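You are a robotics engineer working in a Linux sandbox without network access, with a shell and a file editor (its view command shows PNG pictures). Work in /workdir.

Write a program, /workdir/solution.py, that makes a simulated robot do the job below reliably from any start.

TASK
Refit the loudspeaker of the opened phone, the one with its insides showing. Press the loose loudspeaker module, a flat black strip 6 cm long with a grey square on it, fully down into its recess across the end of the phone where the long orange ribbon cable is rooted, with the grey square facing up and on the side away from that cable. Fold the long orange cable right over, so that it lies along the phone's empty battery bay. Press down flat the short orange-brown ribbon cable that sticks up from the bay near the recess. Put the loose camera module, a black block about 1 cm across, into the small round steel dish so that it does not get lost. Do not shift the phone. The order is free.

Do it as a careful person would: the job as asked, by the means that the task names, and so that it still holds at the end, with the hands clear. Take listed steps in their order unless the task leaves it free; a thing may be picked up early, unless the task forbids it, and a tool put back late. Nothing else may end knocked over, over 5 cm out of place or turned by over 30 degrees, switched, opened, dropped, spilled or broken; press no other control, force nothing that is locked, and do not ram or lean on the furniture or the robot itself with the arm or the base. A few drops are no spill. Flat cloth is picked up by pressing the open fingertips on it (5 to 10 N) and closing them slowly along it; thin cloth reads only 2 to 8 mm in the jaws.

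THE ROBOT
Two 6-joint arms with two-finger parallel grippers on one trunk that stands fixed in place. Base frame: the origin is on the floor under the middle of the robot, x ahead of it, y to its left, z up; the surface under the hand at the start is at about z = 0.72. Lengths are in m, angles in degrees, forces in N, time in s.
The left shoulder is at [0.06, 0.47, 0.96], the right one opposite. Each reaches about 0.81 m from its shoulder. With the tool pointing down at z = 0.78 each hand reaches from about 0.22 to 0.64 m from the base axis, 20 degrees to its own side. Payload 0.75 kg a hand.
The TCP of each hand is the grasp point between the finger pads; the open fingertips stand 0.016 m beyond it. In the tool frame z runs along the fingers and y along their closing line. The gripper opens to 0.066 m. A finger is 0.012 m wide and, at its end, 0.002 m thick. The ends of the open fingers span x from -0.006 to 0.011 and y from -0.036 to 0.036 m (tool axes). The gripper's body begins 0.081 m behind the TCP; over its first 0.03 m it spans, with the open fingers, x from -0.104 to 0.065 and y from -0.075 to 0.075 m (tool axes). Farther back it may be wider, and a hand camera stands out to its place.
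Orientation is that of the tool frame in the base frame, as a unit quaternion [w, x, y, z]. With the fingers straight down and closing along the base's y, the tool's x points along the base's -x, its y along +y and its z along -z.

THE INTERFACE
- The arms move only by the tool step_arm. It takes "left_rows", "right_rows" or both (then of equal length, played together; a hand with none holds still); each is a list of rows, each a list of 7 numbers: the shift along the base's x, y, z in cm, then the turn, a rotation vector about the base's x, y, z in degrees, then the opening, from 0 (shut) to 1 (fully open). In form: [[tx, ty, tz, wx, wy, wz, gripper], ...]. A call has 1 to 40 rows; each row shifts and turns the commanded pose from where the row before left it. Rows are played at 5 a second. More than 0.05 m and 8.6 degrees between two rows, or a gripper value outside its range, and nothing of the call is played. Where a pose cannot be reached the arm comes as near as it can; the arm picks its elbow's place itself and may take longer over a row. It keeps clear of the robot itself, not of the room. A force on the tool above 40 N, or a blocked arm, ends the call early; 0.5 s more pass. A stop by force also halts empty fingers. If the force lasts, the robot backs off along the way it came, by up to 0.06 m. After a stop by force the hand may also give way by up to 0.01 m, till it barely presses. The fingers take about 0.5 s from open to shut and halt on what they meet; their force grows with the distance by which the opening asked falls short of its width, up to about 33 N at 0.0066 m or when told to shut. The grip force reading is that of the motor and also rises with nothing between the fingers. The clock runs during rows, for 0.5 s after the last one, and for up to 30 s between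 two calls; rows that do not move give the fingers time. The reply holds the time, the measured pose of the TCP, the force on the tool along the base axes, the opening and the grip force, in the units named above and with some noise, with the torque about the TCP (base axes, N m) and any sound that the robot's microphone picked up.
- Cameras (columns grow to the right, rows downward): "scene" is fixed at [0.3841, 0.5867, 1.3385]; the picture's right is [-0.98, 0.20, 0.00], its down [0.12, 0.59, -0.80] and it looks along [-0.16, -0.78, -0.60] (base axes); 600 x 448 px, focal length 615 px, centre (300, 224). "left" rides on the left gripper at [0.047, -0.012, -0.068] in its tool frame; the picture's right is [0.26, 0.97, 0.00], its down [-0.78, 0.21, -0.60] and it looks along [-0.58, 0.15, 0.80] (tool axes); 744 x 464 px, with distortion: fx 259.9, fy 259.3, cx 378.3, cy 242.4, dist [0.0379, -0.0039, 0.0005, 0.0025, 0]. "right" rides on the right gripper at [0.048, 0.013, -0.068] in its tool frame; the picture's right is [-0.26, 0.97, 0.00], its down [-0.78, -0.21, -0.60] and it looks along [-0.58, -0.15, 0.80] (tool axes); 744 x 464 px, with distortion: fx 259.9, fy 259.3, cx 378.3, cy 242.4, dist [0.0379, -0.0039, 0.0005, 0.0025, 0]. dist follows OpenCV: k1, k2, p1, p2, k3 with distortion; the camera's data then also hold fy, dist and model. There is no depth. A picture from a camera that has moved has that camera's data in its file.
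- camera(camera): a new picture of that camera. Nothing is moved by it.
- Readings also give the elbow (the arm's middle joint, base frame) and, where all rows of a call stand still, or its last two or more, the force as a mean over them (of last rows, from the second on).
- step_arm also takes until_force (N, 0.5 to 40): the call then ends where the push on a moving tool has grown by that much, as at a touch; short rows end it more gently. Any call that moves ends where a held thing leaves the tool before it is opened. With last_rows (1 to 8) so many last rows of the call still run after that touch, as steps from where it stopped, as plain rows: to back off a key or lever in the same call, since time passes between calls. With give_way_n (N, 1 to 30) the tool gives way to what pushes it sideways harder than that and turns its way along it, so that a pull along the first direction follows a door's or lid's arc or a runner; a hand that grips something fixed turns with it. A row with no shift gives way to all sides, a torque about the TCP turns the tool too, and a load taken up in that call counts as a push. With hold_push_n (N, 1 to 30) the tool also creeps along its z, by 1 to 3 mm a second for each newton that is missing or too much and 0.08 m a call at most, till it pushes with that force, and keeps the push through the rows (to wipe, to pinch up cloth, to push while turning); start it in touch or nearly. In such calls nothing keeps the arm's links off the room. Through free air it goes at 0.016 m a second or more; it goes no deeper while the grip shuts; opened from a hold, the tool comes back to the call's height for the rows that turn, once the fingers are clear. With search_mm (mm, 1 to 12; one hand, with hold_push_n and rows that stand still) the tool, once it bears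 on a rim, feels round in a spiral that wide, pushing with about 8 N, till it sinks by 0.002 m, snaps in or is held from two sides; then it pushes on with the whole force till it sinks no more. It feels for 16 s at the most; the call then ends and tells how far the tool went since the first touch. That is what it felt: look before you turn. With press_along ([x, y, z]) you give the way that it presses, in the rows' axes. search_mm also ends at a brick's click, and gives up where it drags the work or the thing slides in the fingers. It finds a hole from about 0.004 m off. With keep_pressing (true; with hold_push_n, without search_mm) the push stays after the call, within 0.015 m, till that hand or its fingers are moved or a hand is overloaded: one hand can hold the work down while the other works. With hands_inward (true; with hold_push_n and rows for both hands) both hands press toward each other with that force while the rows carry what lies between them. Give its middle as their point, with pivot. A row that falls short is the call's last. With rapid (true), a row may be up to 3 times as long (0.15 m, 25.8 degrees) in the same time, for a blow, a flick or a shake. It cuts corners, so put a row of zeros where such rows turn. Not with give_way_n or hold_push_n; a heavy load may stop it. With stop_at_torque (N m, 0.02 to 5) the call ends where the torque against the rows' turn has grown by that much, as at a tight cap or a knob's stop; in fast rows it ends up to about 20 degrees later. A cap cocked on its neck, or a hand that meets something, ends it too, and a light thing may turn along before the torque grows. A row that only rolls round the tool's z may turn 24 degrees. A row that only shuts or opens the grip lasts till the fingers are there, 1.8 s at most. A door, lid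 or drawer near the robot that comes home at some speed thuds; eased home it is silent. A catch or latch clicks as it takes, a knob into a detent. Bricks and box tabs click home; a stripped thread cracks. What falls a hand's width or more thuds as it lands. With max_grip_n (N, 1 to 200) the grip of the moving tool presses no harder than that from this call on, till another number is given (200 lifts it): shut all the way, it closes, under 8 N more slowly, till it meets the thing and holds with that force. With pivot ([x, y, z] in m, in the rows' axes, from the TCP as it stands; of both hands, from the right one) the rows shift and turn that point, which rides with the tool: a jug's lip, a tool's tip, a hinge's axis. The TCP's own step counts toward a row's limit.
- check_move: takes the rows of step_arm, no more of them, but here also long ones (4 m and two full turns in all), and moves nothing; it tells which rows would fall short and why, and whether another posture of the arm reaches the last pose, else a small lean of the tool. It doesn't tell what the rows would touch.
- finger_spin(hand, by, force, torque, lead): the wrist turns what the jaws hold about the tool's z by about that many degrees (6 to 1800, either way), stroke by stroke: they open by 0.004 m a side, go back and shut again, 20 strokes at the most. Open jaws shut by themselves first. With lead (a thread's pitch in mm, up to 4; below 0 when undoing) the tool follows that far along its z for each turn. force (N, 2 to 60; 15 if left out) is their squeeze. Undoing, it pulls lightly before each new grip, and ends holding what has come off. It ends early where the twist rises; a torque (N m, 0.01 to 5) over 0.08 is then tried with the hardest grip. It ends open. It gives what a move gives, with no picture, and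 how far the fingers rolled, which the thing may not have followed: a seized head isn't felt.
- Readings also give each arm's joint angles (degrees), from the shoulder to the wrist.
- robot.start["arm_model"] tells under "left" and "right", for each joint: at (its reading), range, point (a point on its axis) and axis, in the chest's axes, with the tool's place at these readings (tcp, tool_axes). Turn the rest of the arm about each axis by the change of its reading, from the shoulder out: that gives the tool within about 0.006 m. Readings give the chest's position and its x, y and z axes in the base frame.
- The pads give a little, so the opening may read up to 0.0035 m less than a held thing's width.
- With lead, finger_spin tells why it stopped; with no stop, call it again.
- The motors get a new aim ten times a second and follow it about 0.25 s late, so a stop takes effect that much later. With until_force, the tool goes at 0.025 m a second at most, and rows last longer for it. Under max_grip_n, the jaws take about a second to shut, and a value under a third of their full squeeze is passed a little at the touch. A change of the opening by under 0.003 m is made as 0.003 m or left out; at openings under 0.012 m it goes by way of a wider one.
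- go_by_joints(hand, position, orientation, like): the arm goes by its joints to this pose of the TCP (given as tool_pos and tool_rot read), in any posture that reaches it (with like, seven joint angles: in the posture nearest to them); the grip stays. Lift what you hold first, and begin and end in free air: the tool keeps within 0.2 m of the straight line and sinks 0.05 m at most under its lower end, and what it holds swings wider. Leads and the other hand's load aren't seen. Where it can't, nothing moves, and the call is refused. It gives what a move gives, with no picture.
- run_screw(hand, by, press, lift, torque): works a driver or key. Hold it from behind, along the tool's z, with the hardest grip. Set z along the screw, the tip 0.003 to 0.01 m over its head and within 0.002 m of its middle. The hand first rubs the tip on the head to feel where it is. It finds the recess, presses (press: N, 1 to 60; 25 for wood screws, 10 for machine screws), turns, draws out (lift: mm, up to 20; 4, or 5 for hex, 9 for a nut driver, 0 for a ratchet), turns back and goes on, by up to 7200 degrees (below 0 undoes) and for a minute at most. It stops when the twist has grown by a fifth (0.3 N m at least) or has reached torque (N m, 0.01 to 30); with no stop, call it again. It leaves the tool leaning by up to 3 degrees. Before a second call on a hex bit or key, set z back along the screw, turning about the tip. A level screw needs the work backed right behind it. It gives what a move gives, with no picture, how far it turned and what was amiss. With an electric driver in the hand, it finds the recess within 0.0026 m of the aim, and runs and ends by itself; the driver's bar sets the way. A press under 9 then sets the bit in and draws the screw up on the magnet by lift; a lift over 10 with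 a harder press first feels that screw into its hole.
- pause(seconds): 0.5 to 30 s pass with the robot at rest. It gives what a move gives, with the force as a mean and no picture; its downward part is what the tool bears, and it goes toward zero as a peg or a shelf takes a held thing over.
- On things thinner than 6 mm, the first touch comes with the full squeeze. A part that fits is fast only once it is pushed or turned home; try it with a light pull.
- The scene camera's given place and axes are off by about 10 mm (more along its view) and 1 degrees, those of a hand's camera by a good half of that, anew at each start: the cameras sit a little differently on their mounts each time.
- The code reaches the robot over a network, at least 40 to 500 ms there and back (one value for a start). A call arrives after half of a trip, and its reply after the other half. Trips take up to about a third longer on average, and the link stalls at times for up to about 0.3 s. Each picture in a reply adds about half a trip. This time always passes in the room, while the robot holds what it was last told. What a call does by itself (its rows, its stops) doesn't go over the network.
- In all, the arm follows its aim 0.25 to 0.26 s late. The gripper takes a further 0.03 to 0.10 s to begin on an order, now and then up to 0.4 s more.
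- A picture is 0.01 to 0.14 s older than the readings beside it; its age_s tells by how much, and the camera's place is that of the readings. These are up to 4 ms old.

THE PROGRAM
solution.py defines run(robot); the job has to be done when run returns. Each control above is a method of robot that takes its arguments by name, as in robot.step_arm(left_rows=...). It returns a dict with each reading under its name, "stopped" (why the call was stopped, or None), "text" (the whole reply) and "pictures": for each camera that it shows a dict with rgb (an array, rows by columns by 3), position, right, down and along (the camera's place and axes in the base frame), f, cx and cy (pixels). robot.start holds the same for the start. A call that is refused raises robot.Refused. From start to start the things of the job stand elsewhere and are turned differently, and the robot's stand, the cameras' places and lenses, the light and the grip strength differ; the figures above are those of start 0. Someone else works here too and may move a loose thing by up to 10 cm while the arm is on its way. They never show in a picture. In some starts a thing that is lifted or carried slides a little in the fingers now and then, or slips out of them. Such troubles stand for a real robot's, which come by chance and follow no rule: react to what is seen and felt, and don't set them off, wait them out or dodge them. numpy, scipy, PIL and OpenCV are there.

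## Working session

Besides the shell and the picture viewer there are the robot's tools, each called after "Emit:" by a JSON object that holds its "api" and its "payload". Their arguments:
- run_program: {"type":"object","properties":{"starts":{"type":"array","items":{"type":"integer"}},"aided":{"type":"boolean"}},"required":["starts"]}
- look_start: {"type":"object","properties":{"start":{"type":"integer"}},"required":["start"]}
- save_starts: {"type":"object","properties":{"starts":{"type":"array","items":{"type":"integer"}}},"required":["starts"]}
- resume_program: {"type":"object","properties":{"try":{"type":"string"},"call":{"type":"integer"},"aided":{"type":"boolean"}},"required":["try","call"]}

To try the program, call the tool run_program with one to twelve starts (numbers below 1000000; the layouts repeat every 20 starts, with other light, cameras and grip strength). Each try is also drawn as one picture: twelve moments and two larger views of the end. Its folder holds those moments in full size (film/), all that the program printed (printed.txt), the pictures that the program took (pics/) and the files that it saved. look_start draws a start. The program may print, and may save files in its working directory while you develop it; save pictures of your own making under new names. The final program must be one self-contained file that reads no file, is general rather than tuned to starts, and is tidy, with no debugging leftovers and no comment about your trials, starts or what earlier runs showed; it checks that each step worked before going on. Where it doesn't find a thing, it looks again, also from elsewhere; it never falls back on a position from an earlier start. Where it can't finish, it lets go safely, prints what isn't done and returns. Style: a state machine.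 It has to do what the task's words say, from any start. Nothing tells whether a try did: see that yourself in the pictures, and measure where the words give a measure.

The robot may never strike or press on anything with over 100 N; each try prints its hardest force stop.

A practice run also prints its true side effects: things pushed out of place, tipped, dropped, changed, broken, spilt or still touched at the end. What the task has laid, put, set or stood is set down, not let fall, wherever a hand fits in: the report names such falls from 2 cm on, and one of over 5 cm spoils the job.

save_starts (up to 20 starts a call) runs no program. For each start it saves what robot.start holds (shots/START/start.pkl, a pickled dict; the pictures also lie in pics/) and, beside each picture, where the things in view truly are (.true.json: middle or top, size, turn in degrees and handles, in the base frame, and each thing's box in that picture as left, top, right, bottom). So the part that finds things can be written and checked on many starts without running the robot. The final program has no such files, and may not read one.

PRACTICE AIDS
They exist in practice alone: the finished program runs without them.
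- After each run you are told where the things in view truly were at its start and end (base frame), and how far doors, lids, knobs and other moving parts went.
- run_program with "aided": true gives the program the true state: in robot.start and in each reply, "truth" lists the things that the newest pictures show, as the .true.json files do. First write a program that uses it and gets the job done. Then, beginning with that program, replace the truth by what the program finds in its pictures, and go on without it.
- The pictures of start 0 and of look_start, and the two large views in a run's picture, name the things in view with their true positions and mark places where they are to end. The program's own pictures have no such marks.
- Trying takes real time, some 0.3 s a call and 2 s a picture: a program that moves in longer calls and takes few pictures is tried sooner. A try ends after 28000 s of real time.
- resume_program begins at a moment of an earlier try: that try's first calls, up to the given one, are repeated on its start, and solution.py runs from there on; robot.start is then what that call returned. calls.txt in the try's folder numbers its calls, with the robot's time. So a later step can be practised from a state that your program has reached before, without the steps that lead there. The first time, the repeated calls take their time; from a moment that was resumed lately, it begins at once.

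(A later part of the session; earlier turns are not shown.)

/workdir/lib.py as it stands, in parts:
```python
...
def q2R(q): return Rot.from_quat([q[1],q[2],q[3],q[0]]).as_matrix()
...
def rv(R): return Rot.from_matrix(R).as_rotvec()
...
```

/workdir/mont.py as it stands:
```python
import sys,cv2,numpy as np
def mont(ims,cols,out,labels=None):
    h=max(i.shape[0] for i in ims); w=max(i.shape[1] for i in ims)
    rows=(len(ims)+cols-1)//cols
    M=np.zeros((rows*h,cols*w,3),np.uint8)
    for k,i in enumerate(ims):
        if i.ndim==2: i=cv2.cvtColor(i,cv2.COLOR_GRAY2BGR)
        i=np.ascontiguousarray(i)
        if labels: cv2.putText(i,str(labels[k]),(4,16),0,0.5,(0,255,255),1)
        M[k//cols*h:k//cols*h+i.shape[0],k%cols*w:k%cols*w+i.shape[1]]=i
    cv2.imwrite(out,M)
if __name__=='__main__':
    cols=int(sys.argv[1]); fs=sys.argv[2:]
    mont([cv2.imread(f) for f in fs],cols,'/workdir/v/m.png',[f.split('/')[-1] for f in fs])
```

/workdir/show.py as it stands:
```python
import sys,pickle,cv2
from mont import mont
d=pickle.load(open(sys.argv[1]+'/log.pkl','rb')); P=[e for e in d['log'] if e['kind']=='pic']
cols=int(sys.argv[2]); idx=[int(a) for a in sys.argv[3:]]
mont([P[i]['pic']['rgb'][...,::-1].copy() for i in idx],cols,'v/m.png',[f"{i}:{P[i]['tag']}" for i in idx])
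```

View /workdir/v/m.png

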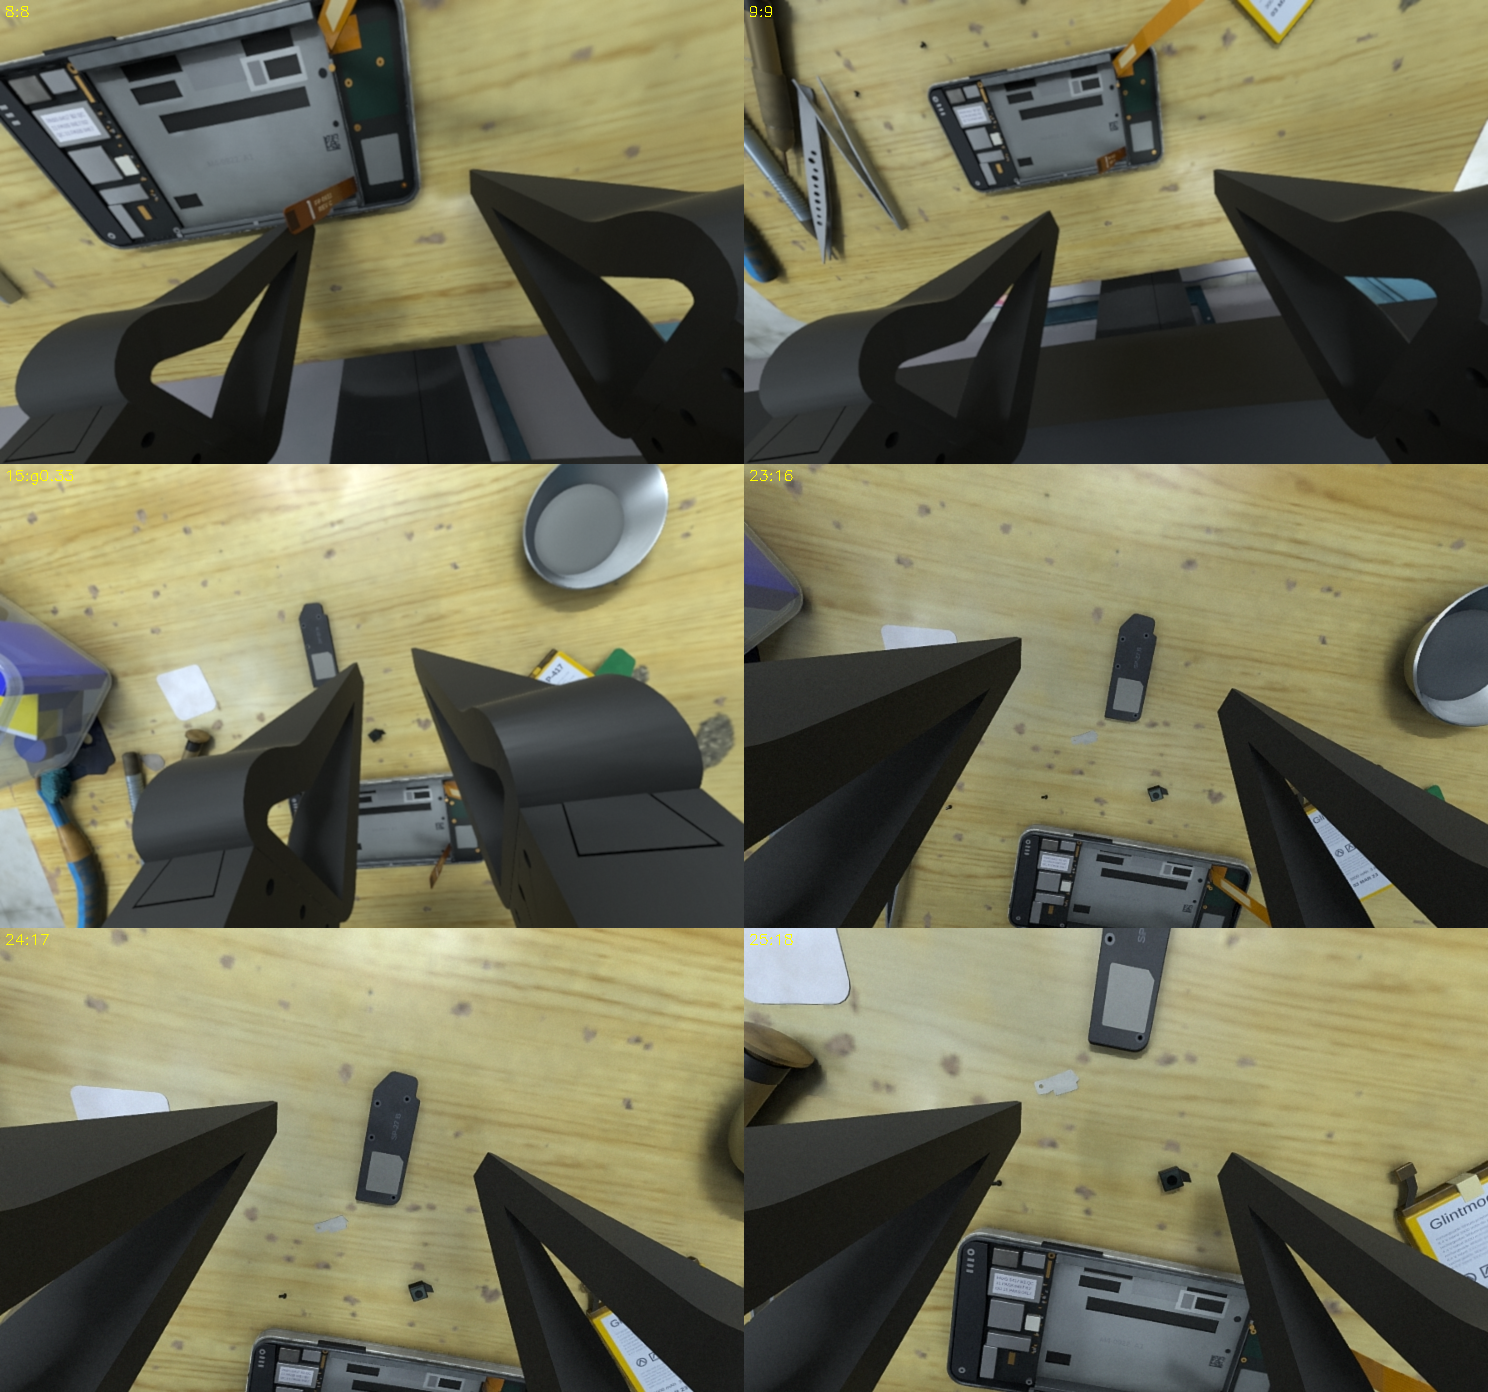

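```bash
cd /workdir; python3 -c "
from lib import *
for s in range(20):
    st=pickle.load(open(f'shots/{s}/start.pkl','rb'))
    o=str(s)
    for side in ('left','right'):
        P=st['pictures'][side]; R=q2R(st[side+'_tool_rot']); p=np.array(st[side+'_tool_pos'])
        o+=f\" | {(R.T@(P['position']-p)*1000).round()} {(R.T@P['along']).round(2)} f{P['f']} {P['rgb'].shape[:2]} {P.get('dist',np.zeros(2))[:2]}\"
    print(o)
from mont import mont
mont([cv2.resize(cv2.imread(f'shots/{s}/pics/000_{c}.png'),None,fx=.4,fy=.4,interpolation=cv2.INTER_AREA) for s in range(18) for c in ('left','right')],6,'v/m.png',[s for s in range(18) for c in 'lr'])
"
```

```text
0 | [ 48. -13. -68.] [-0.58  0.15  0.8 ] f259.9 (464, 744) [ 0.0379 -0.0039] | [ 46.  13. -67.] [-0.58 -0.15  0.8 ] f259.9 (464, 744) [ 0.0379 -0.0039]
1 | [ 49. -13. -67.] [-0.58  0.15  0.8 ] f259.9 (464, 744) [ 0.0379 -0.0039] | [ 47.  12. -67.] [-0.58 -0.15  0.8 ] f259.9 (464, 744) [ 0.0379 -0.0039]
2 | [ 48. -13. -68.] [-0.57  0.15  0.8 ] f259.9 (464, 744) [ 0.0379 -0.0039] | [ 49.  14. -65.] [-0.57 -0.15  0.8 ] f259.9 (464, 744) [ 0.0379 -0.0039]
3 | [ 47. -13. -68.] [-0.58  0.15  0.8 ] f259.9 (464, 744) [ 0.0379 -0.0039] | [ 48.  13. -67.] [-0.58 -0.15  0.8 ] f259.9 (464, 744) [ 0.0379 -0.0039]
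4 | [ 48. -13. -68.] [-0.58  0.15  0.8 ] f259.9 (464, 744) [ 0.0379 -0.0039] | [ 47.  12. -68.] [-0.58 -0.15  0.8 ] f259.9 (464, 744) [ 0.0379 -0.0039]
5 | [ 47. -13. -68.] [-0.58  0.15  0.8 ] f259.9 (464, 744) [ 0.0379 -0.0039] | [ 47.  13. -67.] [-0.58 -0.15  0.8 ] f259.9 (464, 744) [ 0.0379 -0.0039]
6 | [ 47. -13. -68.] [-0.58  0.15  0.8 ] f259.9 (464, 744) [ 0.0379 -0.0039] | [ 48.  12. -68.] [-0.58 -0.15  0.8 ] f259.9 (464, 744) [ 0.0379 -0.0039]
7 | [ 48. -12. -68.] [-0.58  0.15  0.8 ] f259.9 (464, 744) [ 0.0379 -0.0039] | [ 47.  12. -67.] [-0.58 -0.15  0.8 ] f259.9 (464, 744) [ 0.0379 -0.0039]
8 | [ 47. -13. -68.] [-0.58  0.15  0.8 ] f259.9 (464, 744) [ 0.0379 -0.0039] | [ 48.  14. -67.] [-0.58 -0.15  0.8 ] f259.9 (464, 744) [ 0.0379 -0.0039]
9 | [ 47. -12. -68.] [-0.58  0.15  0.8 ] f259.9 (464, 744) [ 0.0379 -0.0039] | [ 48.  12. -67.] [-0.58 -0.15  0.8 ] f259.9 (464, 744) [ 0.0379 -0.0039]
10 | [ 48. -13. -68.] [-0.58  0.15  0.8 ] f259.9 (464, 744) [ 0.0379 -0.0039] | [ 46.  12. -67.] [-0.57 -0.15  0.8 ] f259.9 (464, 744) [ 0.0379 -0.0039]
11 | [ 48. -12. -68.] [-0.58  0.15  0.8 ] f259.9 (464, 744) [ 0.0379 -0.0039] | [ 48.  12. -67.] [-0.58 -0.16  0.8 ] f259.9 (464, 744) [ 0.0379 -0.0039]
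12 | [ 49. -13. -67.] [-0.58  0.15  0.8 ] f259.9 (464, 744) [ 0.0379 -0.0039] | [ 47.  13. -67.] [-0.58 -0.15  0.8 ] f259.9 (464, 744) [ 0.0379 -0.0039]
13 | [ 47. -13. -68.] [-0.57  0.15  0.8 ] f259.9 (464, 744) [ 0.0379 -0.0039] | [ 48.  13. -67.] [-0.58 -0.15  0.8 ] f259.9 (464, 744) [ 0.0379 -0.0039]
14 | [ 47. -13. -68.] [-0.58  0.15  0.8 ] f259.9 (464, 744) [ 0.0379 -0.0039] | [ 47.  13. -67.] [-0.58 -0.15  0.8 ] f259.9 (464, 744) [ 0.0379 -0.0039]
15 | [ 47. -13. -68.] [-0.58  0.15  0.8 ] f259.9 (464, 744) [ 0.0379 -0.0039] | [ 48.  13. -67.] [-0.58 -0.15  0.8 ] f259.9 (464, 744) [ 0.0379 -0.0039]
16 | [ 48. -13. -68.] [-0.58  0.16  0.8 ] f259.9 (464, 744) [ 0.0379 -0.0039] | [ 47.  13. -68.] [-0.58 -0.15  0.8 ] f259.9 (464, 744) [ 0.0379 -0.0039]
17 | [ 48. -13. -68.] [-0.58  0.15  0.8 ] f259.9 (464, 744) [ 0.0379 -0.0039] | [ 47.  12. -67.] [-0.58 -0.15  0.8 ] f259.9 (464, 744) [ 0.0379 -0.0039]
18 | [ 48. -12. -68.] [-0.58  0.15  0.8 ] f259.9 (464, 744) [ 0.0379 -0.0039] | [ 48.  12. -67.] [-0.58 -0.15  0.8 ] f259.9 (464, 744) [ 0.0379 -0.0039]
19 | [ 48. -13. -68.] [-0.58  0.15  0.8 ] f259.9 (464, 744) [ 0.0379 -0.0039] | [ 48.  12. -67.] [-0.58 -0.15  0.8 ] f259.9 (464, 744) [ 0.0379 -0.0039]
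```

View /workdir/v/m.png

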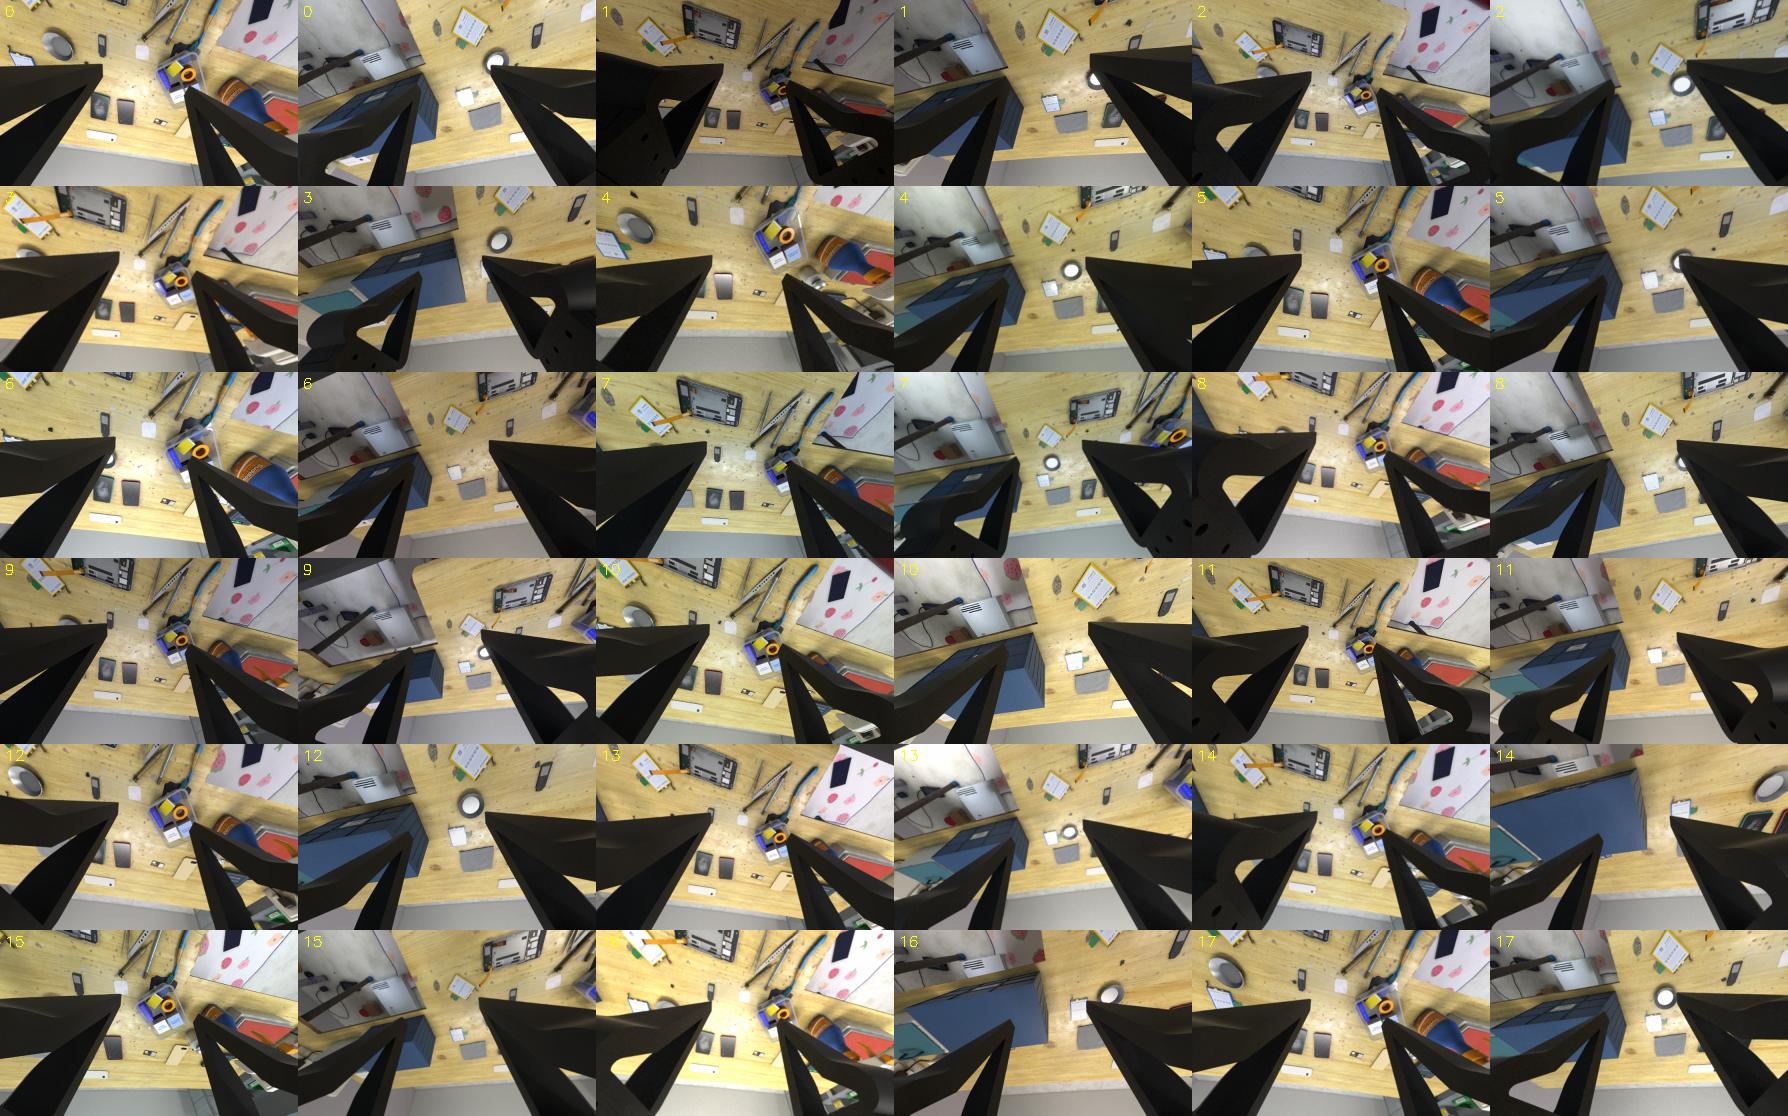

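```bash
cd /workdir
cat > vis.py <<'E'
from lib import *
from scipy.optimize import least_squares
ZT=0.72
def K(P): return np.array([[P['f'],0,P['cx']],[0,P.get('fy',P['f']),P['cy']],[0,0,1.]])
def D(P): return np.array(P.get('dist',np.zeros(5)),float)
def readpose(P):
    R=Rot.from_matrix(np.array([P['right'],P['down'],P['along']]).T).as_matrix(); return R,np.array(P['position'],float)
def proj(P,pose,X):
    R,t=pose; Xc=(np.asarray(X,float)-t)@R; z=np.maximum(Xc[...,2],1e-4)
    x=Xc[...,0]/z; y=Xc[...,1]/z; k1,k2,p1,p2,_=D(P); r=np.minimum(x*x+y*y,6); s=1+k1*r+k2*r*r
    xd=x*s+2*p1*x*y+p2*(r+2*x*x); yd=y*s+p1*(r+2*y*y)+2*p2*x*y; k=K(P)
    return np.stack([xd*k[0,0]+k[0,2],yd*k[1,1]+k[1,2]],-1)-OFF
OFF=0.5
def rays(P,uv):
    u=cv2.undistortPointsIter((np.asarray(uv,float)+OFF).reshape(-1,1,2),K(P),D(P),None,None,(3,30,1e-9)).reshape(-1,2)
    return np.c_[u,np.ones(len(u))]
def back(P,pose,uv,z=ZT):
    R,t=pose; d=rays(P,uv)@R.T; return t+d*((z-t[2])/d[:,2])[:,None]
def ortho(P,pose,x0,x1,y0,y1,res,z=ZT,img=None,interp=cv2.INTER_CUBIC):
    # rows: x decreasing ; cols: y decreasing
    xs=np.arange(x1,x0,-res); ys=np.arange(y1,y0,-res)
    X=np.stack([*np.meshgrid(xs,ys,indexing='ij'),np.full((len(xs),len(ys)),z)],-1)
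    uv=proj(P,pose,X).astype(np.float32)
    return cv2.remap(P['rgb'] if img is None else img,uv[...,0],uv[...,1],interp)
def load(run):
    d=pickle.load(open(run+'/log.pkl','rb')); return d,[e for e in d['log'] if e['kind']=='pic']
E
cat > ba0.py <<'E'
from vis import *
from mont import mont
d,Ps=load('runs/003_start7')
for e in Ps:
    if e['cam']=='scene': continue
    P=e['pic']; R=q2R(e['rep'][e['side']+'_tool_rot']); p=np.array(e['rep'][e['side']+'_tool_pos']); Rc,t=readpose(P)
    print(e['tag'],e['side'],(R.T@(t-p)*1000).round(1),np.degrees(rv(R.T@Rc)).round(2),P['age_s'])
ims=[ortho(Ps[i]['pic'],readpose(Ps[i]['pic']),0.2,0.65,-0.25,0.3,0.001)[...,::-1] for i in (0,1,3,10,19,22)]
mont(ims,3,'v/m.png')
E
python3 ba0.py
```

```text
0 right [ 47.8  13.6 -67. ] [-25.73 -33.29 100.68] 0.025
1 right [ 47.9  13.2 -66.7] [-25.65 -33.34 100.68] 0.022
2 right [ 48.   13.5 -66.9] [-25.72 -33.32 100.77] 0.033
3 right [ 47.8  13.6 -67.2] [-25.72 -33.31 100.76] 0.044
4 right [ 47.8  13.4 -67.1] [-25.72 -33.31 100.69] 0.054
5 right [ 47.9  13.4 -66.7] [-25.66 -33.37 100.67] 0.045
6 right [ 47.8  13.5 -66.9] [-25.6  -33.33 100.64] 0.042
7 right [ 47.9  13.5 -67.4] [-25.65 -33.34 100.79] 0.053
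8 right [ 48.2  13.6 -67. ] [-25.76 -33.27 100.76] 0.054
9 right [ 48.   13.9 -67.5] [-25.64 -33.39 100.65] 0.04
10 right [ 48.   13.8 -67.1] [-25.65 -33.32 100.79] 0.023
11 right [ 48.   13.1 -66.7] [-25.72 -33.4  100.67] 0.047
g0.7 right [ 47.4  13.8 -67. ] [-25.6  -33.39 100.7 ] 0.047
g0.5 right [ 47.6  13.6 -66.9] [-25.65 -33.34 100.72] 0.024
g0.33 right [ 47.8  13.5 -66.8] [-25.63 -33.36 100.66] 0.035
g0.2 right [ 47.9  13.5 -67. ] [-25.66 -33.45 100.78] 0.035
g0 right [ 47.9  13.4 -67.1] [-25.61 -33.41 100.71] 0.035
g1 right [ 47.6  13.2 -66.9] [-25.69 -33.26 100.65] 0.045
12 left [ 47.2 -12.7 -67.9] [-31.17 -23.89  72.4 ] 0.033
13 left [ 47.3 -12.6 -68.1] [-31.17 -23.95  72.41] 0.054
14 left [ 47.3 -12.8 -68.3] [-31.08 -23.89  72.47] 0.044
15 left [ 47.3 -12.4 -68. ] [-31.1  -23.95  72.31] 0.031
16 left [ 47.3 -12.8 -68.2] [-31.17 -23.88  72.45] 0.041
17 left [ 47.3 -12.9 -67.9] [-31.2  -23.92  72.3 ] 0.028
18 left [ 47.4 -12.5 -68.2] [-31.12 -23.91  72.46] 0.028
```

View /workdir/v/m.png

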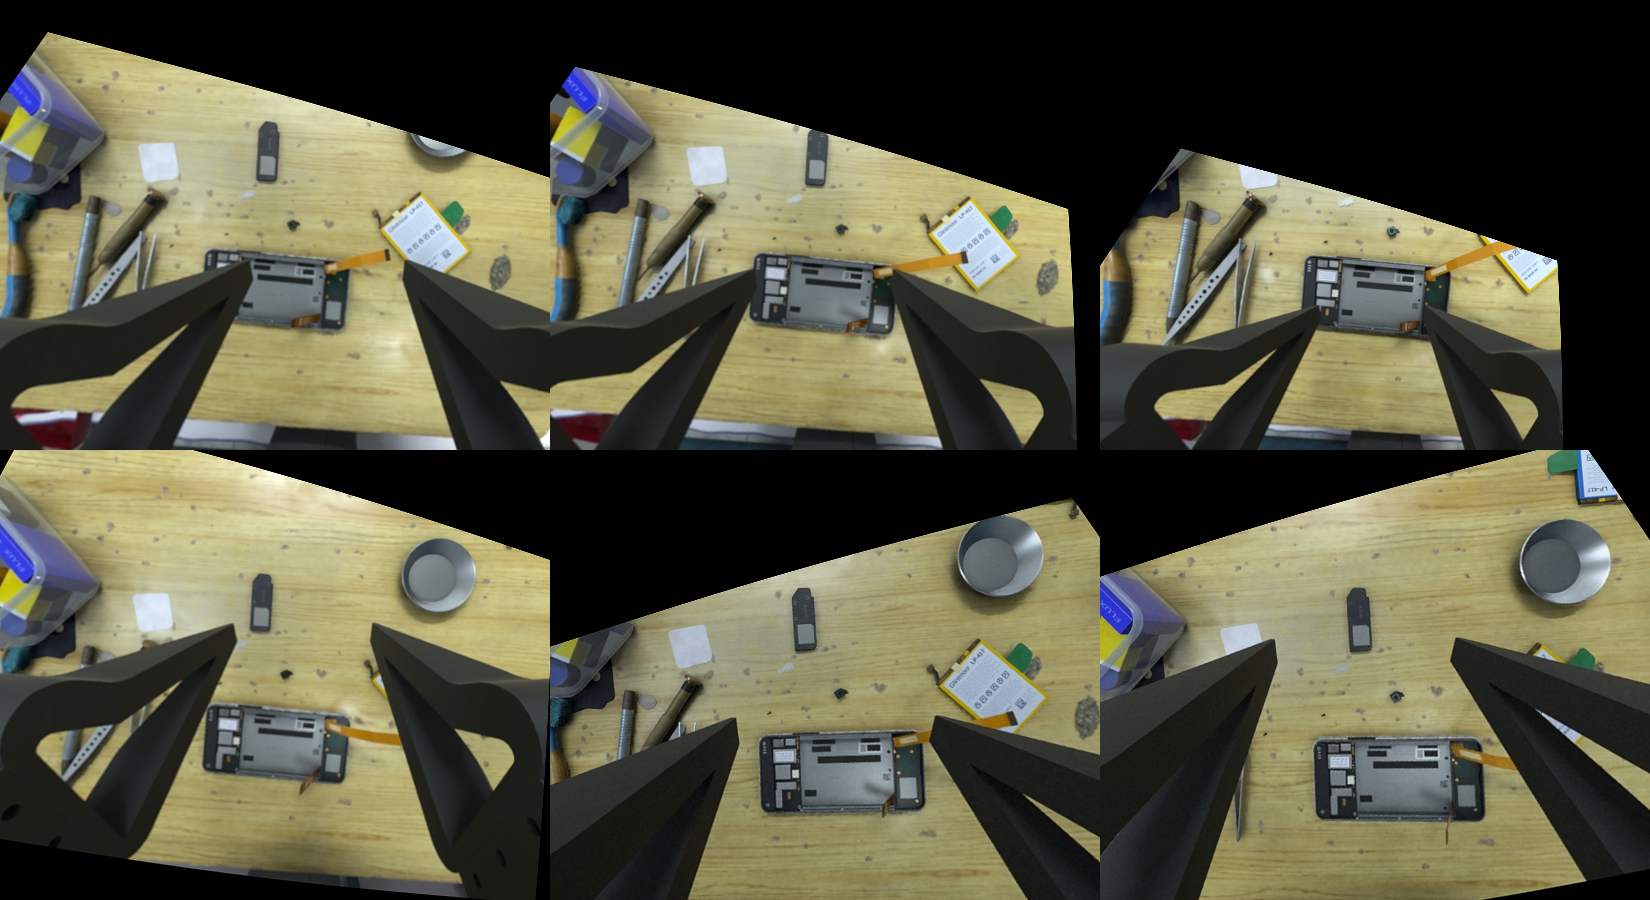

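```bash
cd /workdir; cat >> vis.py <<'E'

def woodmask(rgb):
    f=cv2.GaussianBlur(rgb.astype(np.float32),(0,0),1.5)+4
    g=f.mean(2); 
    ch=np.log(f[...,[0,2]]/f[...,1:2])
    bright=g>0.5*np.percentile(g,85)
    yel=bright&(ch[...,0]-ch[...,1]>0.2)
    med=np.median(ch[yel],axis=0); lev=np.median(g[yel])
    m=(np.abs(ch[...,0]-med[0])<0.13)&(ch[...,1]<med[1]*0.3)&(ch[...,1]>med[1]*1.7)&(g>0.4*lev)
    m=m.astype(np.uint8)
    hard=(g<0.3*lev)
    m=cv2.morphologyEx(m,cv2.MORPH_OPEN,np.ones((5,5),np.uint8))
    n,lab,st,_=cv2.connectedComponentsWithStats(1-m)
    small=st[:,4]<500
    small[np.unique(lab[hard])]=False
    m|=small[lab].astype(np.uint8)
    return cv2.erode(m,np.ones((5,5),np.uint8))
class View:
    def __init__(s,P):
        s.P=P; s.read=readpose(P); s.pose=s.read; s.wood=woodmask(P['rgb'])
        s.lg=np.log(P['rgb'].astype(np.float32)[...,:2].mean(2)+10)
    def tex(s,box,res):
        m=ortho(s.P,s.pose,*box,res,img=s.wood.astype(np.float32),interp=cv2.INTER_LINEAR)>0.99
        own=(s.pose[1][2]-ZT)/s.P['f']
        src=cv2.GaussianBlur(s.lg,(0,0),max(0.3,0.6*res/own))
        g=ortho(s.P,s.pose,*box,res,img=src); m=m.astype(np.float32)
        def bl(sg): return cv2.GaussianBlur(g*m,(0,0),sg)/(cv2.GaussianBlur(m,(0,0),sg)+1e-6)
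        return (bl(0.8)-bl(5))*m,m
    def box(s):
        t=s.pose[1]; r=1.5*(t[2]-ZT); return np.array([t[0]-r,t[0]+r,t[1]-r,t[1]+r])
def match(a,b,search,dbg=False):
    A,B=a.box(),b.box(); box=[max(A[0],B[0]),min(A[1],B[1]),max(A[2],B[2]),min(A[3],B[3])]
    res=max(a.pose[1][2]-ZT,b.pose[1][2]-ZT)/a.P['f']
    E=np.zeros((0,2)); h=10; S=int(search/res)+2
    if min(box[1]-box[0],box[3]-box[2])<0.05: return E,E
    (ta,ma),(tb,mb)=a.tex(box,res),b.tex(box,res)
    ok=(cv2.blur(ma,(2*h+1,2*h+1))>0.9)&(cv2.blur(mb,(2*h+1,2*h+1))>0.7)
    pts=cv2.goodFeaturesToTrack(ta,250,0.003,9,mask=ok.astype(np.uint8),blockSize=7)
    if pts is None: return E,E
    pad=h+S; ta=np.pad(ta,pad); tb=np.pad(tb,pad); out=[]
    for c,r in pts.reshape(-1,2).astype(int):
        n=cv2.matchTemplate(tb[r:r+2*pad+1,c:c+2*pad+1],ta[r+S:r+S+2*h+1,c+S:c+S+2*h+1],cv2.TM_CCOEFF_NORMED)
        i,j=np.unravel_index(n.argmax(),n.shape)
        if n[i,j]<0.6 or min(i,j)==0 or max(i,j)==2*S: continue
        w=n[i-1:i+2,j-1:j+2]; g=np.array([w[2,1]-w[0,1],w[1,2]-w[1,0]])/2
        x=(w[2,2]+w[0,0]-w[0,2]-w[2,0])/4; H=np.array([[w[2,1]+w[0,1]-2*w[1,1],x],[x,w[1,2]+w[1,0]-2*w[1,1]]])
        if np.linalg.eigvalsh(H).max()>-0.015: continue
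        d=-np.linalg.solve(H,g); out.append([r,c,r+i-S+d[0],c+j-S+d[1]])
    if len(out)<10: return E,E
    out=np.array(out); H,inl=cv2.findHomography(out[:,:2],out[:,2:],cv2.USAC_MAGSAC,1.5)
    if H is None or inl.sum()<10: return E,E
    if dbg: print('   pts',len(pts),'ncc',len(out),'inl',inl.sum())
    out=out[inl.ravel()>0]
    def px(v,rc): return proj(v.P,v.pose,np.c_[box[1]-rc[:,0]*res,box[3]-rc[:,1]*res,np.full(len(rc),ZT)])
    return px(a,out[:,:2]),px(b,out[:,2:])
def moved(pose,x): return vR(x[:3])@pose[0],pose[1]+x[3:]
def bundle(V,M,extra=None,w=1.0):
    base=[v.pose for v in V]; RY=[(i,j,rays(V[i].P,ua),rays(V[j].P,ub)) for i,j,ua,ub in M]
    def res(x,sp=False):
        ps=[moved(b,x[6*k:6*k+6]) for k,b in enumerate(base)]; out=[]; S=[]
        for i,j,ra,rb in RY:
            d=ra@ps[i][0].T; X=ps[i][1]+d*((ZT-ps[i][1][2])/d[:,2])[:,None]; c=(X-ps[j][1])@ps[j][0]
            out.append(((c[:,:2]/c[:,2:]-rb[:,:2])*260).ravel()); S.append((i,j))
        for k,(p,v) in enumerate(zip(ps,V)):
            out.append(np.r_[rv(p[0]@v.read[0].T)/0.1,(p[1]-v.read[1])/0.01]*0.3*w); S.append((k,k))
        if sp:
            from scipy.sparse import lil_matrix
            A=lil_matrix((sum(map(len,out)),len(x))); r=0
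            for o,(i,j) in zip(out,S): A[r:r+len(o),6*i:6*i+6]=1; A[r:r+len(o),6*j:6*j+6]=1; r+=len(o)
            return A
        return np.concatenate(out)
    x=np.zeros(6*len(V))
    for it in range(8):
        r=res(x); J=np.stack([(res(x+1e-6*e)-r)/1e-6 for e in np.eye(len(x))],1); W=1/(1+(r/0.7)**2) if it>2 else np.ones(len(r))
        x-=np.linalg.solve((J.T*W)@J,(J.T*W)@r)
    for k,v in enumerate(V): v.pose=moved(base[k],x[6*k:6*k+6])
    r=res(x); return np.sqrt(np.mean(r**2)),np.median(np.abs(r))
E
cat > ba1.py <<'E'
from vis import *
from mont import mont
import time
d,Ps=load('runs/003_start7')
Ps=[e for e in Ps if e['cam']!='scene' and not str(e['tag']).startswith('g')]
V=[View(e['pic']) for e in Ps]
mont([cv2.resize(v.P['rgb'][...,::-1]*(0.3+0.7*v.wood[...,None]),None,fx=.5,fy=.5).astype(np.uint8) for v in V[::3]],4,'v/m.png')
for it,search in enumerate((0.035,0.006,0.002)):
    M=[]; t=time.time()
    for i in range(len(V)):
        for j in range(i+1,len(V)):
            if it==0 and j-i>2 and i>1: continue
            if it>0 and j-i>3 and (i+j)%3: continue
            ua,ub=match(V[i],V[j],search)
            if len(ua)>=15: M.append((i,j,ua,ub))
    print([(i,j,len(a)) for i,j,a,b in M][:40],time.time()-t)
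    print(bundle(V,M))
for e,v in zip(Ps,V): print(e['tag'],e['side'],v.pose[1].round(3),((v.pose[1]-v.read[1])*1000).round(1),np.degrees(rv(v.pose[0]@v.read[0].T)).round(2))
pickle.dump([v.pose for v in V],open('ba1.pkl','wb'))
E
python3 ba1.py
```

```text
[(0, 1, 59), (0, 2, 43), (0, 3, 36), (0, 4, 63), (0, 5, 69), (0, 6, 71), (0, 7, 50), (0, 8, 34), (0, 9, 77), (0, 10, 44), (0, 11, 34), (0, 12, 22), (0, 13, 20), (0, 15, 25), (0, 16, 21), (0, 17, 17), (1, 2, 62), (1, 3, 47), (1, 4, 84), (1, 5, 57), (1, 6, 59), (1, 7, 48), (1, 8, 30), (1, 9, 62), (1, 10, 39), (1, 11, 28), (1, 12, 21), (1, 13, 26), (1, 15, 23), (1, 16, 22), (1, 17, 16), (2, 3, 72), (2, 4, 62), (3, 4, 52), (3, 5, 37), (4, 5, 29), (4, 6, 27), (5, 6, 34), (6, 7, 52), (6, 8, 95)] 5.980363845825195
(np.float64(0.4483007225531785), np.float64(0.15494777033463636))
[(0, 1, 59), (0, 2, 43), (0, 3, 35), (0, 6, 60), (0, 9, 89), (0, 12, 53), (0, 15, 40), (1, 2, 59), (1, 3, 53), (1, 4, 80), (1, 5, 66), (1, 8, 41), (1, 11, 35), (1, 14, 32), (1, 17, 15), (2, 3, 69), (2, 4, 63), (2, 5, 50), (2, 7, 26), (2, 10, 37), (2, 13, 79), (2, 16, 26), (3, 4, 52), (3, 5, 37), (3, 6, 42), (3, 9, 38), (3, 12, 58), (3, 15, 35), (4, 5, 32), (4, 6, 32), (4, 8, 62), (4, 11, 61), (4, 14, 27), (5, 6, 36), (5, 8, 86), (5, 10, 51), (5, 13, 21), (6, 7, 21), (6, 8, 116), (6, 9, 35)] 10.3783540725708
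(np.float64(0.37641472630238165), np.float64(0.11930385921687936))
[(0, 1, 61), (0, 2, 41), (0, 3, 36), (0, 6, 60), (0, 9, 87), (0, 12, 53), (0, 15, 41), (1, 2, 63), (1, 3, 50), (1, 4, 87), (1, 5, 69), (1, 8, 44), (1, 11, 37), (1, 14, 34), (1, 17, 18), (2, 3, 71), (2, 4, 64), (2, 5, 48), (2, 7, 27), (2, 10, 35), (2, 13, 76), (2, 16, 23), (3, 4, 50), (3, 5, 38), (3, 6, 42), (3, 9, 39), (3, 12, 56), (3, 15, 34), (4, 5, 33), (4, 6, 32), (4, 8, 62), (4, 11, 60), (4, 14, 29), (5, 6, 35), (5, 7, 16), (5, 8, 93), (5, 10, 49), (5, 13, 20), (6, 7, 20), (6, 8, 120)] 9.132347822189331
(np.float64(0.39058413178074464), np.float64(0.11891326165569427))
0 right [ 0.393 -0.039  0.972] [-2.3  4.4  6.7] [0.35 1.74 3.89]
1 right [0.384 0.018 0.948] [-1.9  3.6  6.9] [0.28 1.94 4.08]
2 right [0.366 0.02  0.913] [-1.6  3.5  7.1] [0.22 2.01 3.9 ]
3 right [0.347 0.02  0.895] [-1.4  3.5  7. ] [0.14 2.08 3.76]
4 right [0.358 0.058 0.859] [-0.9  3.   7.4] [0.18 2.12 3.96]
5 right [0.344 0.007 0.851] [-1.4  3.5  7.7] [0.18 2.21 3.53]
6 right [ 0.341 -0.022  0.862] [-1.8  3.7  7.6] [0.18 2.12 3.41]
7 right [ 0.354 -0.031  0.85 ] [1.5 4.6 8.3] [1.58 1.54 3.39]
8 right [ 0.347 -0.043  0.832] [1.3 4.6 8.6] [1.56 1.51 3.26]
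9 right [ 0.354 -0.029  0.921] [1.1 5.5 6.9] [1.65 1.7  3.72]
10 right [ 0.462 -0.01   0.947] [-3.4  3.8  7.2] [0.05 1.67 4.02]
11 right [ 0.463 -0.011  0.913] [-3.7  3.   8. ] [0.   1.62 3.85]
12 left [0.398 0.037 0.946] [  2.8  -6.9 -15.3] [ 2.92 -1.38 -3.41]
13 left [0.369 0.035 0.893] [  3.1  -6.4 -14.8] [ 2.81 -1.42 -3.7 ]
14 left [0.347 0.019 0.86 ] [  3.7  -6.4 -14.1] [ 2.73 -1.45 -3.78]
15 left [0.474 0.055 0.924] [  1.3  -7.5 -15.2] [ 3.07 -1.15 -3.37]
16 left [0.493 0.056 0.868] [  1.   -7.7 -14.3] [ 3.04 -1.02 -3.54]
17 left [0.494 0.055 0.839] [  1.   -8.  -13.7] [ 3.06 -1.01 -3.62]
18 left [0.434 0.04  0.82 ] [  1.6  -6.8 -13.6] [ 2.9  -1.08 -3.78]
```

View /workdir/v/m.png

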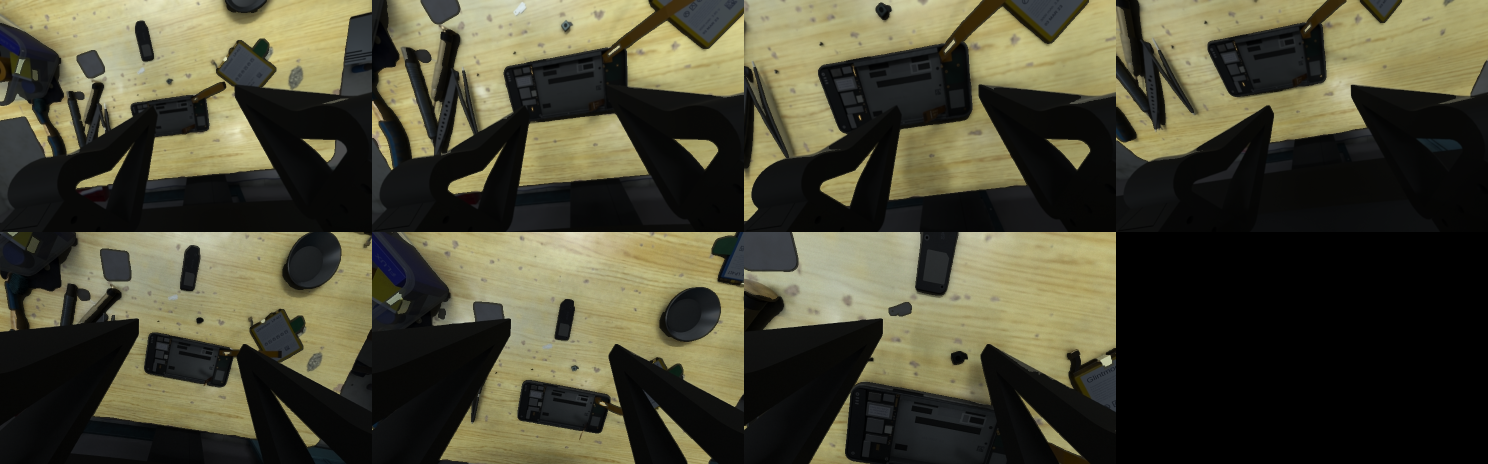

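```bash
cd /workdir
cat > g1.py <<'E'
from vis import *
from mont import mont
d,Ps=load('runs/003_start7')
Ps=[e for e in Ps if e['cam']!='scene' and not str(e['tag']).startswith('g')]
poses=pickle.load(open('ba1.pkl','rb'))
o=ortho(Ps[1]['pic'],poses[1],0.28,0.54,-0.18,0.22,0.0004,z=0.721)[...,::-1].copy()
for x,y in [(0.487,0.05),(0.415,0.019),(0.4,0.089),(0.442,0.07),(0.469,0.163),(0.346,0.033),(0.342,-0.028)]:
    cv2.drawMarker(o,(int((0.22-y)/0.0004),int((0.54-x)/0.0004)),(0,0,255),0,9)
cv2.imwrite('v/m.png',o)
# blob centres
for i in (0,1,2,3,12,13,15,16):
    o=ortho(Ps[i]['pic'],poses[i],0.28,0.54,-0.18,0.22,0.0002,z=0.7215).astype(float)
    g=o.mean(2); m=((o[...,0]-o[...,2])/(g+10)<0.25)&(g>5)
    n,lab,st,c=cv2.connectedComponentsWithStats(m.astype(np.uint8))
    s=''
    for x,y in [(0.487,0.05),(0.415,0.019),(0.442,0.07),(0.469,0.163)]:
        cc=np.c_[0.54-c[:,1]*0.0002,0.22-c[:,0]*0.0002]; dd=np.linalg.norm(cc-[x,y],axis=1)+(st[:,4]<300); k=dd.argmin()
        r=cv2.minAreaRect(np.argwhere(lab==k).astype(np.float32))
        s+=f' {0.54-r[0][0]*.0002:.4f} {0.22-r[0][1]*.0002:.4f} ({r[1][0]*.2:.1f}x{r[1][1]*.2:.1f} {r[2]:.1f}) |'
    print(i,s)
E
python3 g1.py
```

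```text
0  0.4579 -0.0000 (3.9x5.3 20.0) | 0.4134 0.0166 (9.4x11.0 31.0) | 0.4101 0.0705 (259.8x299.0 0.0) | 0.5155 0.1660 (6.8x3.8 90.0) |
1  0.4614 0.0973 (238.1x114.2 79.1) | 0.4134 0.0163 (9.4x10.6 36.9) | 0.4614 0.0973 (238.1x114.2 79.1) | 0.5088 0.1435 (3.7x8.2 6.3) |
2  0.4466 0.0955 (200.8x72.8 78.7) | 0.4138 0.0161 (9.8x12.6 31.0) | 0.4172 0.0658 (4.2x5.0 39.3) | 0.4323 0.1691 (28.9x11.1 70.0) |
3  0.4279 0.0801 (6.0x5.4 78.7) | 0.4101 0.0201 (399.8x259.8 90.0) | 0.4279 0.0801 (6.0x5.4 78.7) | 0.4156 0.2000 (27.7x15.6 86.9) |
12  0.4579 0.0010 (4.4x6.6 20.6) | 0.4135 0.0158 (9.7x13.3 30.3) | 0.4174 0.0664 (4.0x4.2 45.0) | 0.4101 0.0905 (259.8x259.0 0.0) |
13  0.4412 0.0825 (47.9x225.0 12.3) | 0.4129 0.0180 (10.3x18.5 21.4) | 0.4412 0.0825 (47.9x225.0 12.3) | 0.4150 0.1429 (6.3x4.4 84.8) |
15  0.5317 0.0544 (17.1x21.0 1.2) | 0.4140 0.0159 (11.0x13.5 32.9) | 0.4101 0.0201 (399.8x259.8 90.0) | 0.4066 0.1217 (196.6x252.8 90.0) |
16  0.5265 0.0542 (11.5x5.8 81.1) | 0.4150 0.0180 (18.2x13.5 53.7) | 0.4456 0.0360 (3.4x19.6 1.2) | 0.4070 0.1204 (199.2x243.2 90.0) |
```

View /workdir/v/m.png

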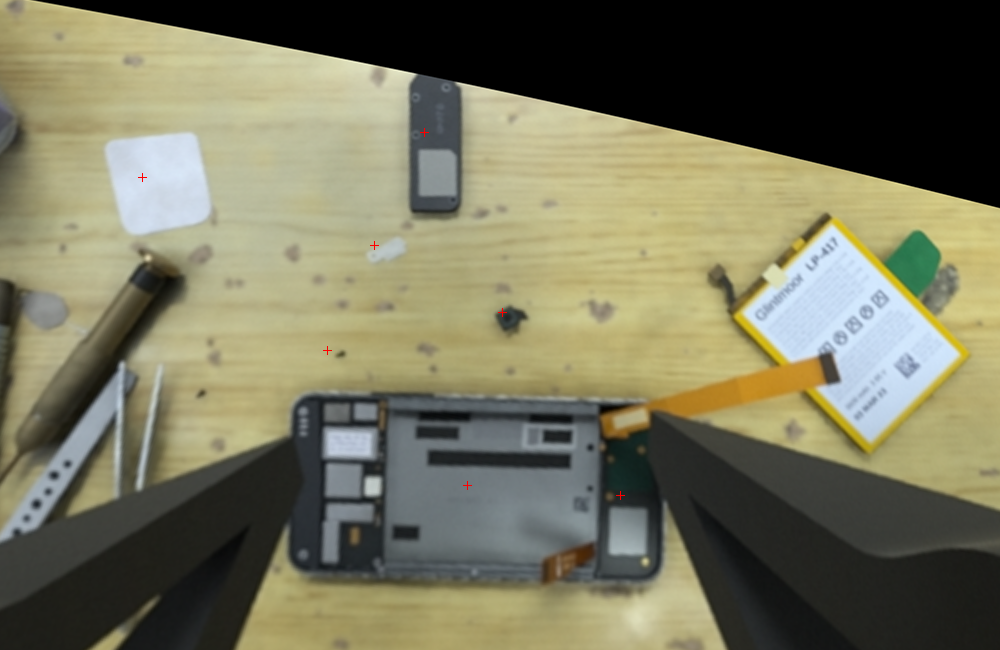

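```bash
cd /workdir; cat > g2.py <<'E'
from vis import *
from mont import mont
d,Ps=load('runs/003_start7')
Ps=[e for e in Ps if e['cam']!='scene' and not str(e['tag']).startswith('g')]
poses=pickle.load(open('ba1.pkl','rb'))
ims=[]
for i in (7,14):
    o=ortho(Ps[i]['pic'],poses[i],0.295,0.39,-0.06,0.115,0.000125,z=0.722)[...,::-1].copy()
    ims.append((255*(o/255.)**0.6).astype(np.uint8))
mont(ims,1,'v/m.png')
E
python3 g2.py
```

```text
(no output)
```

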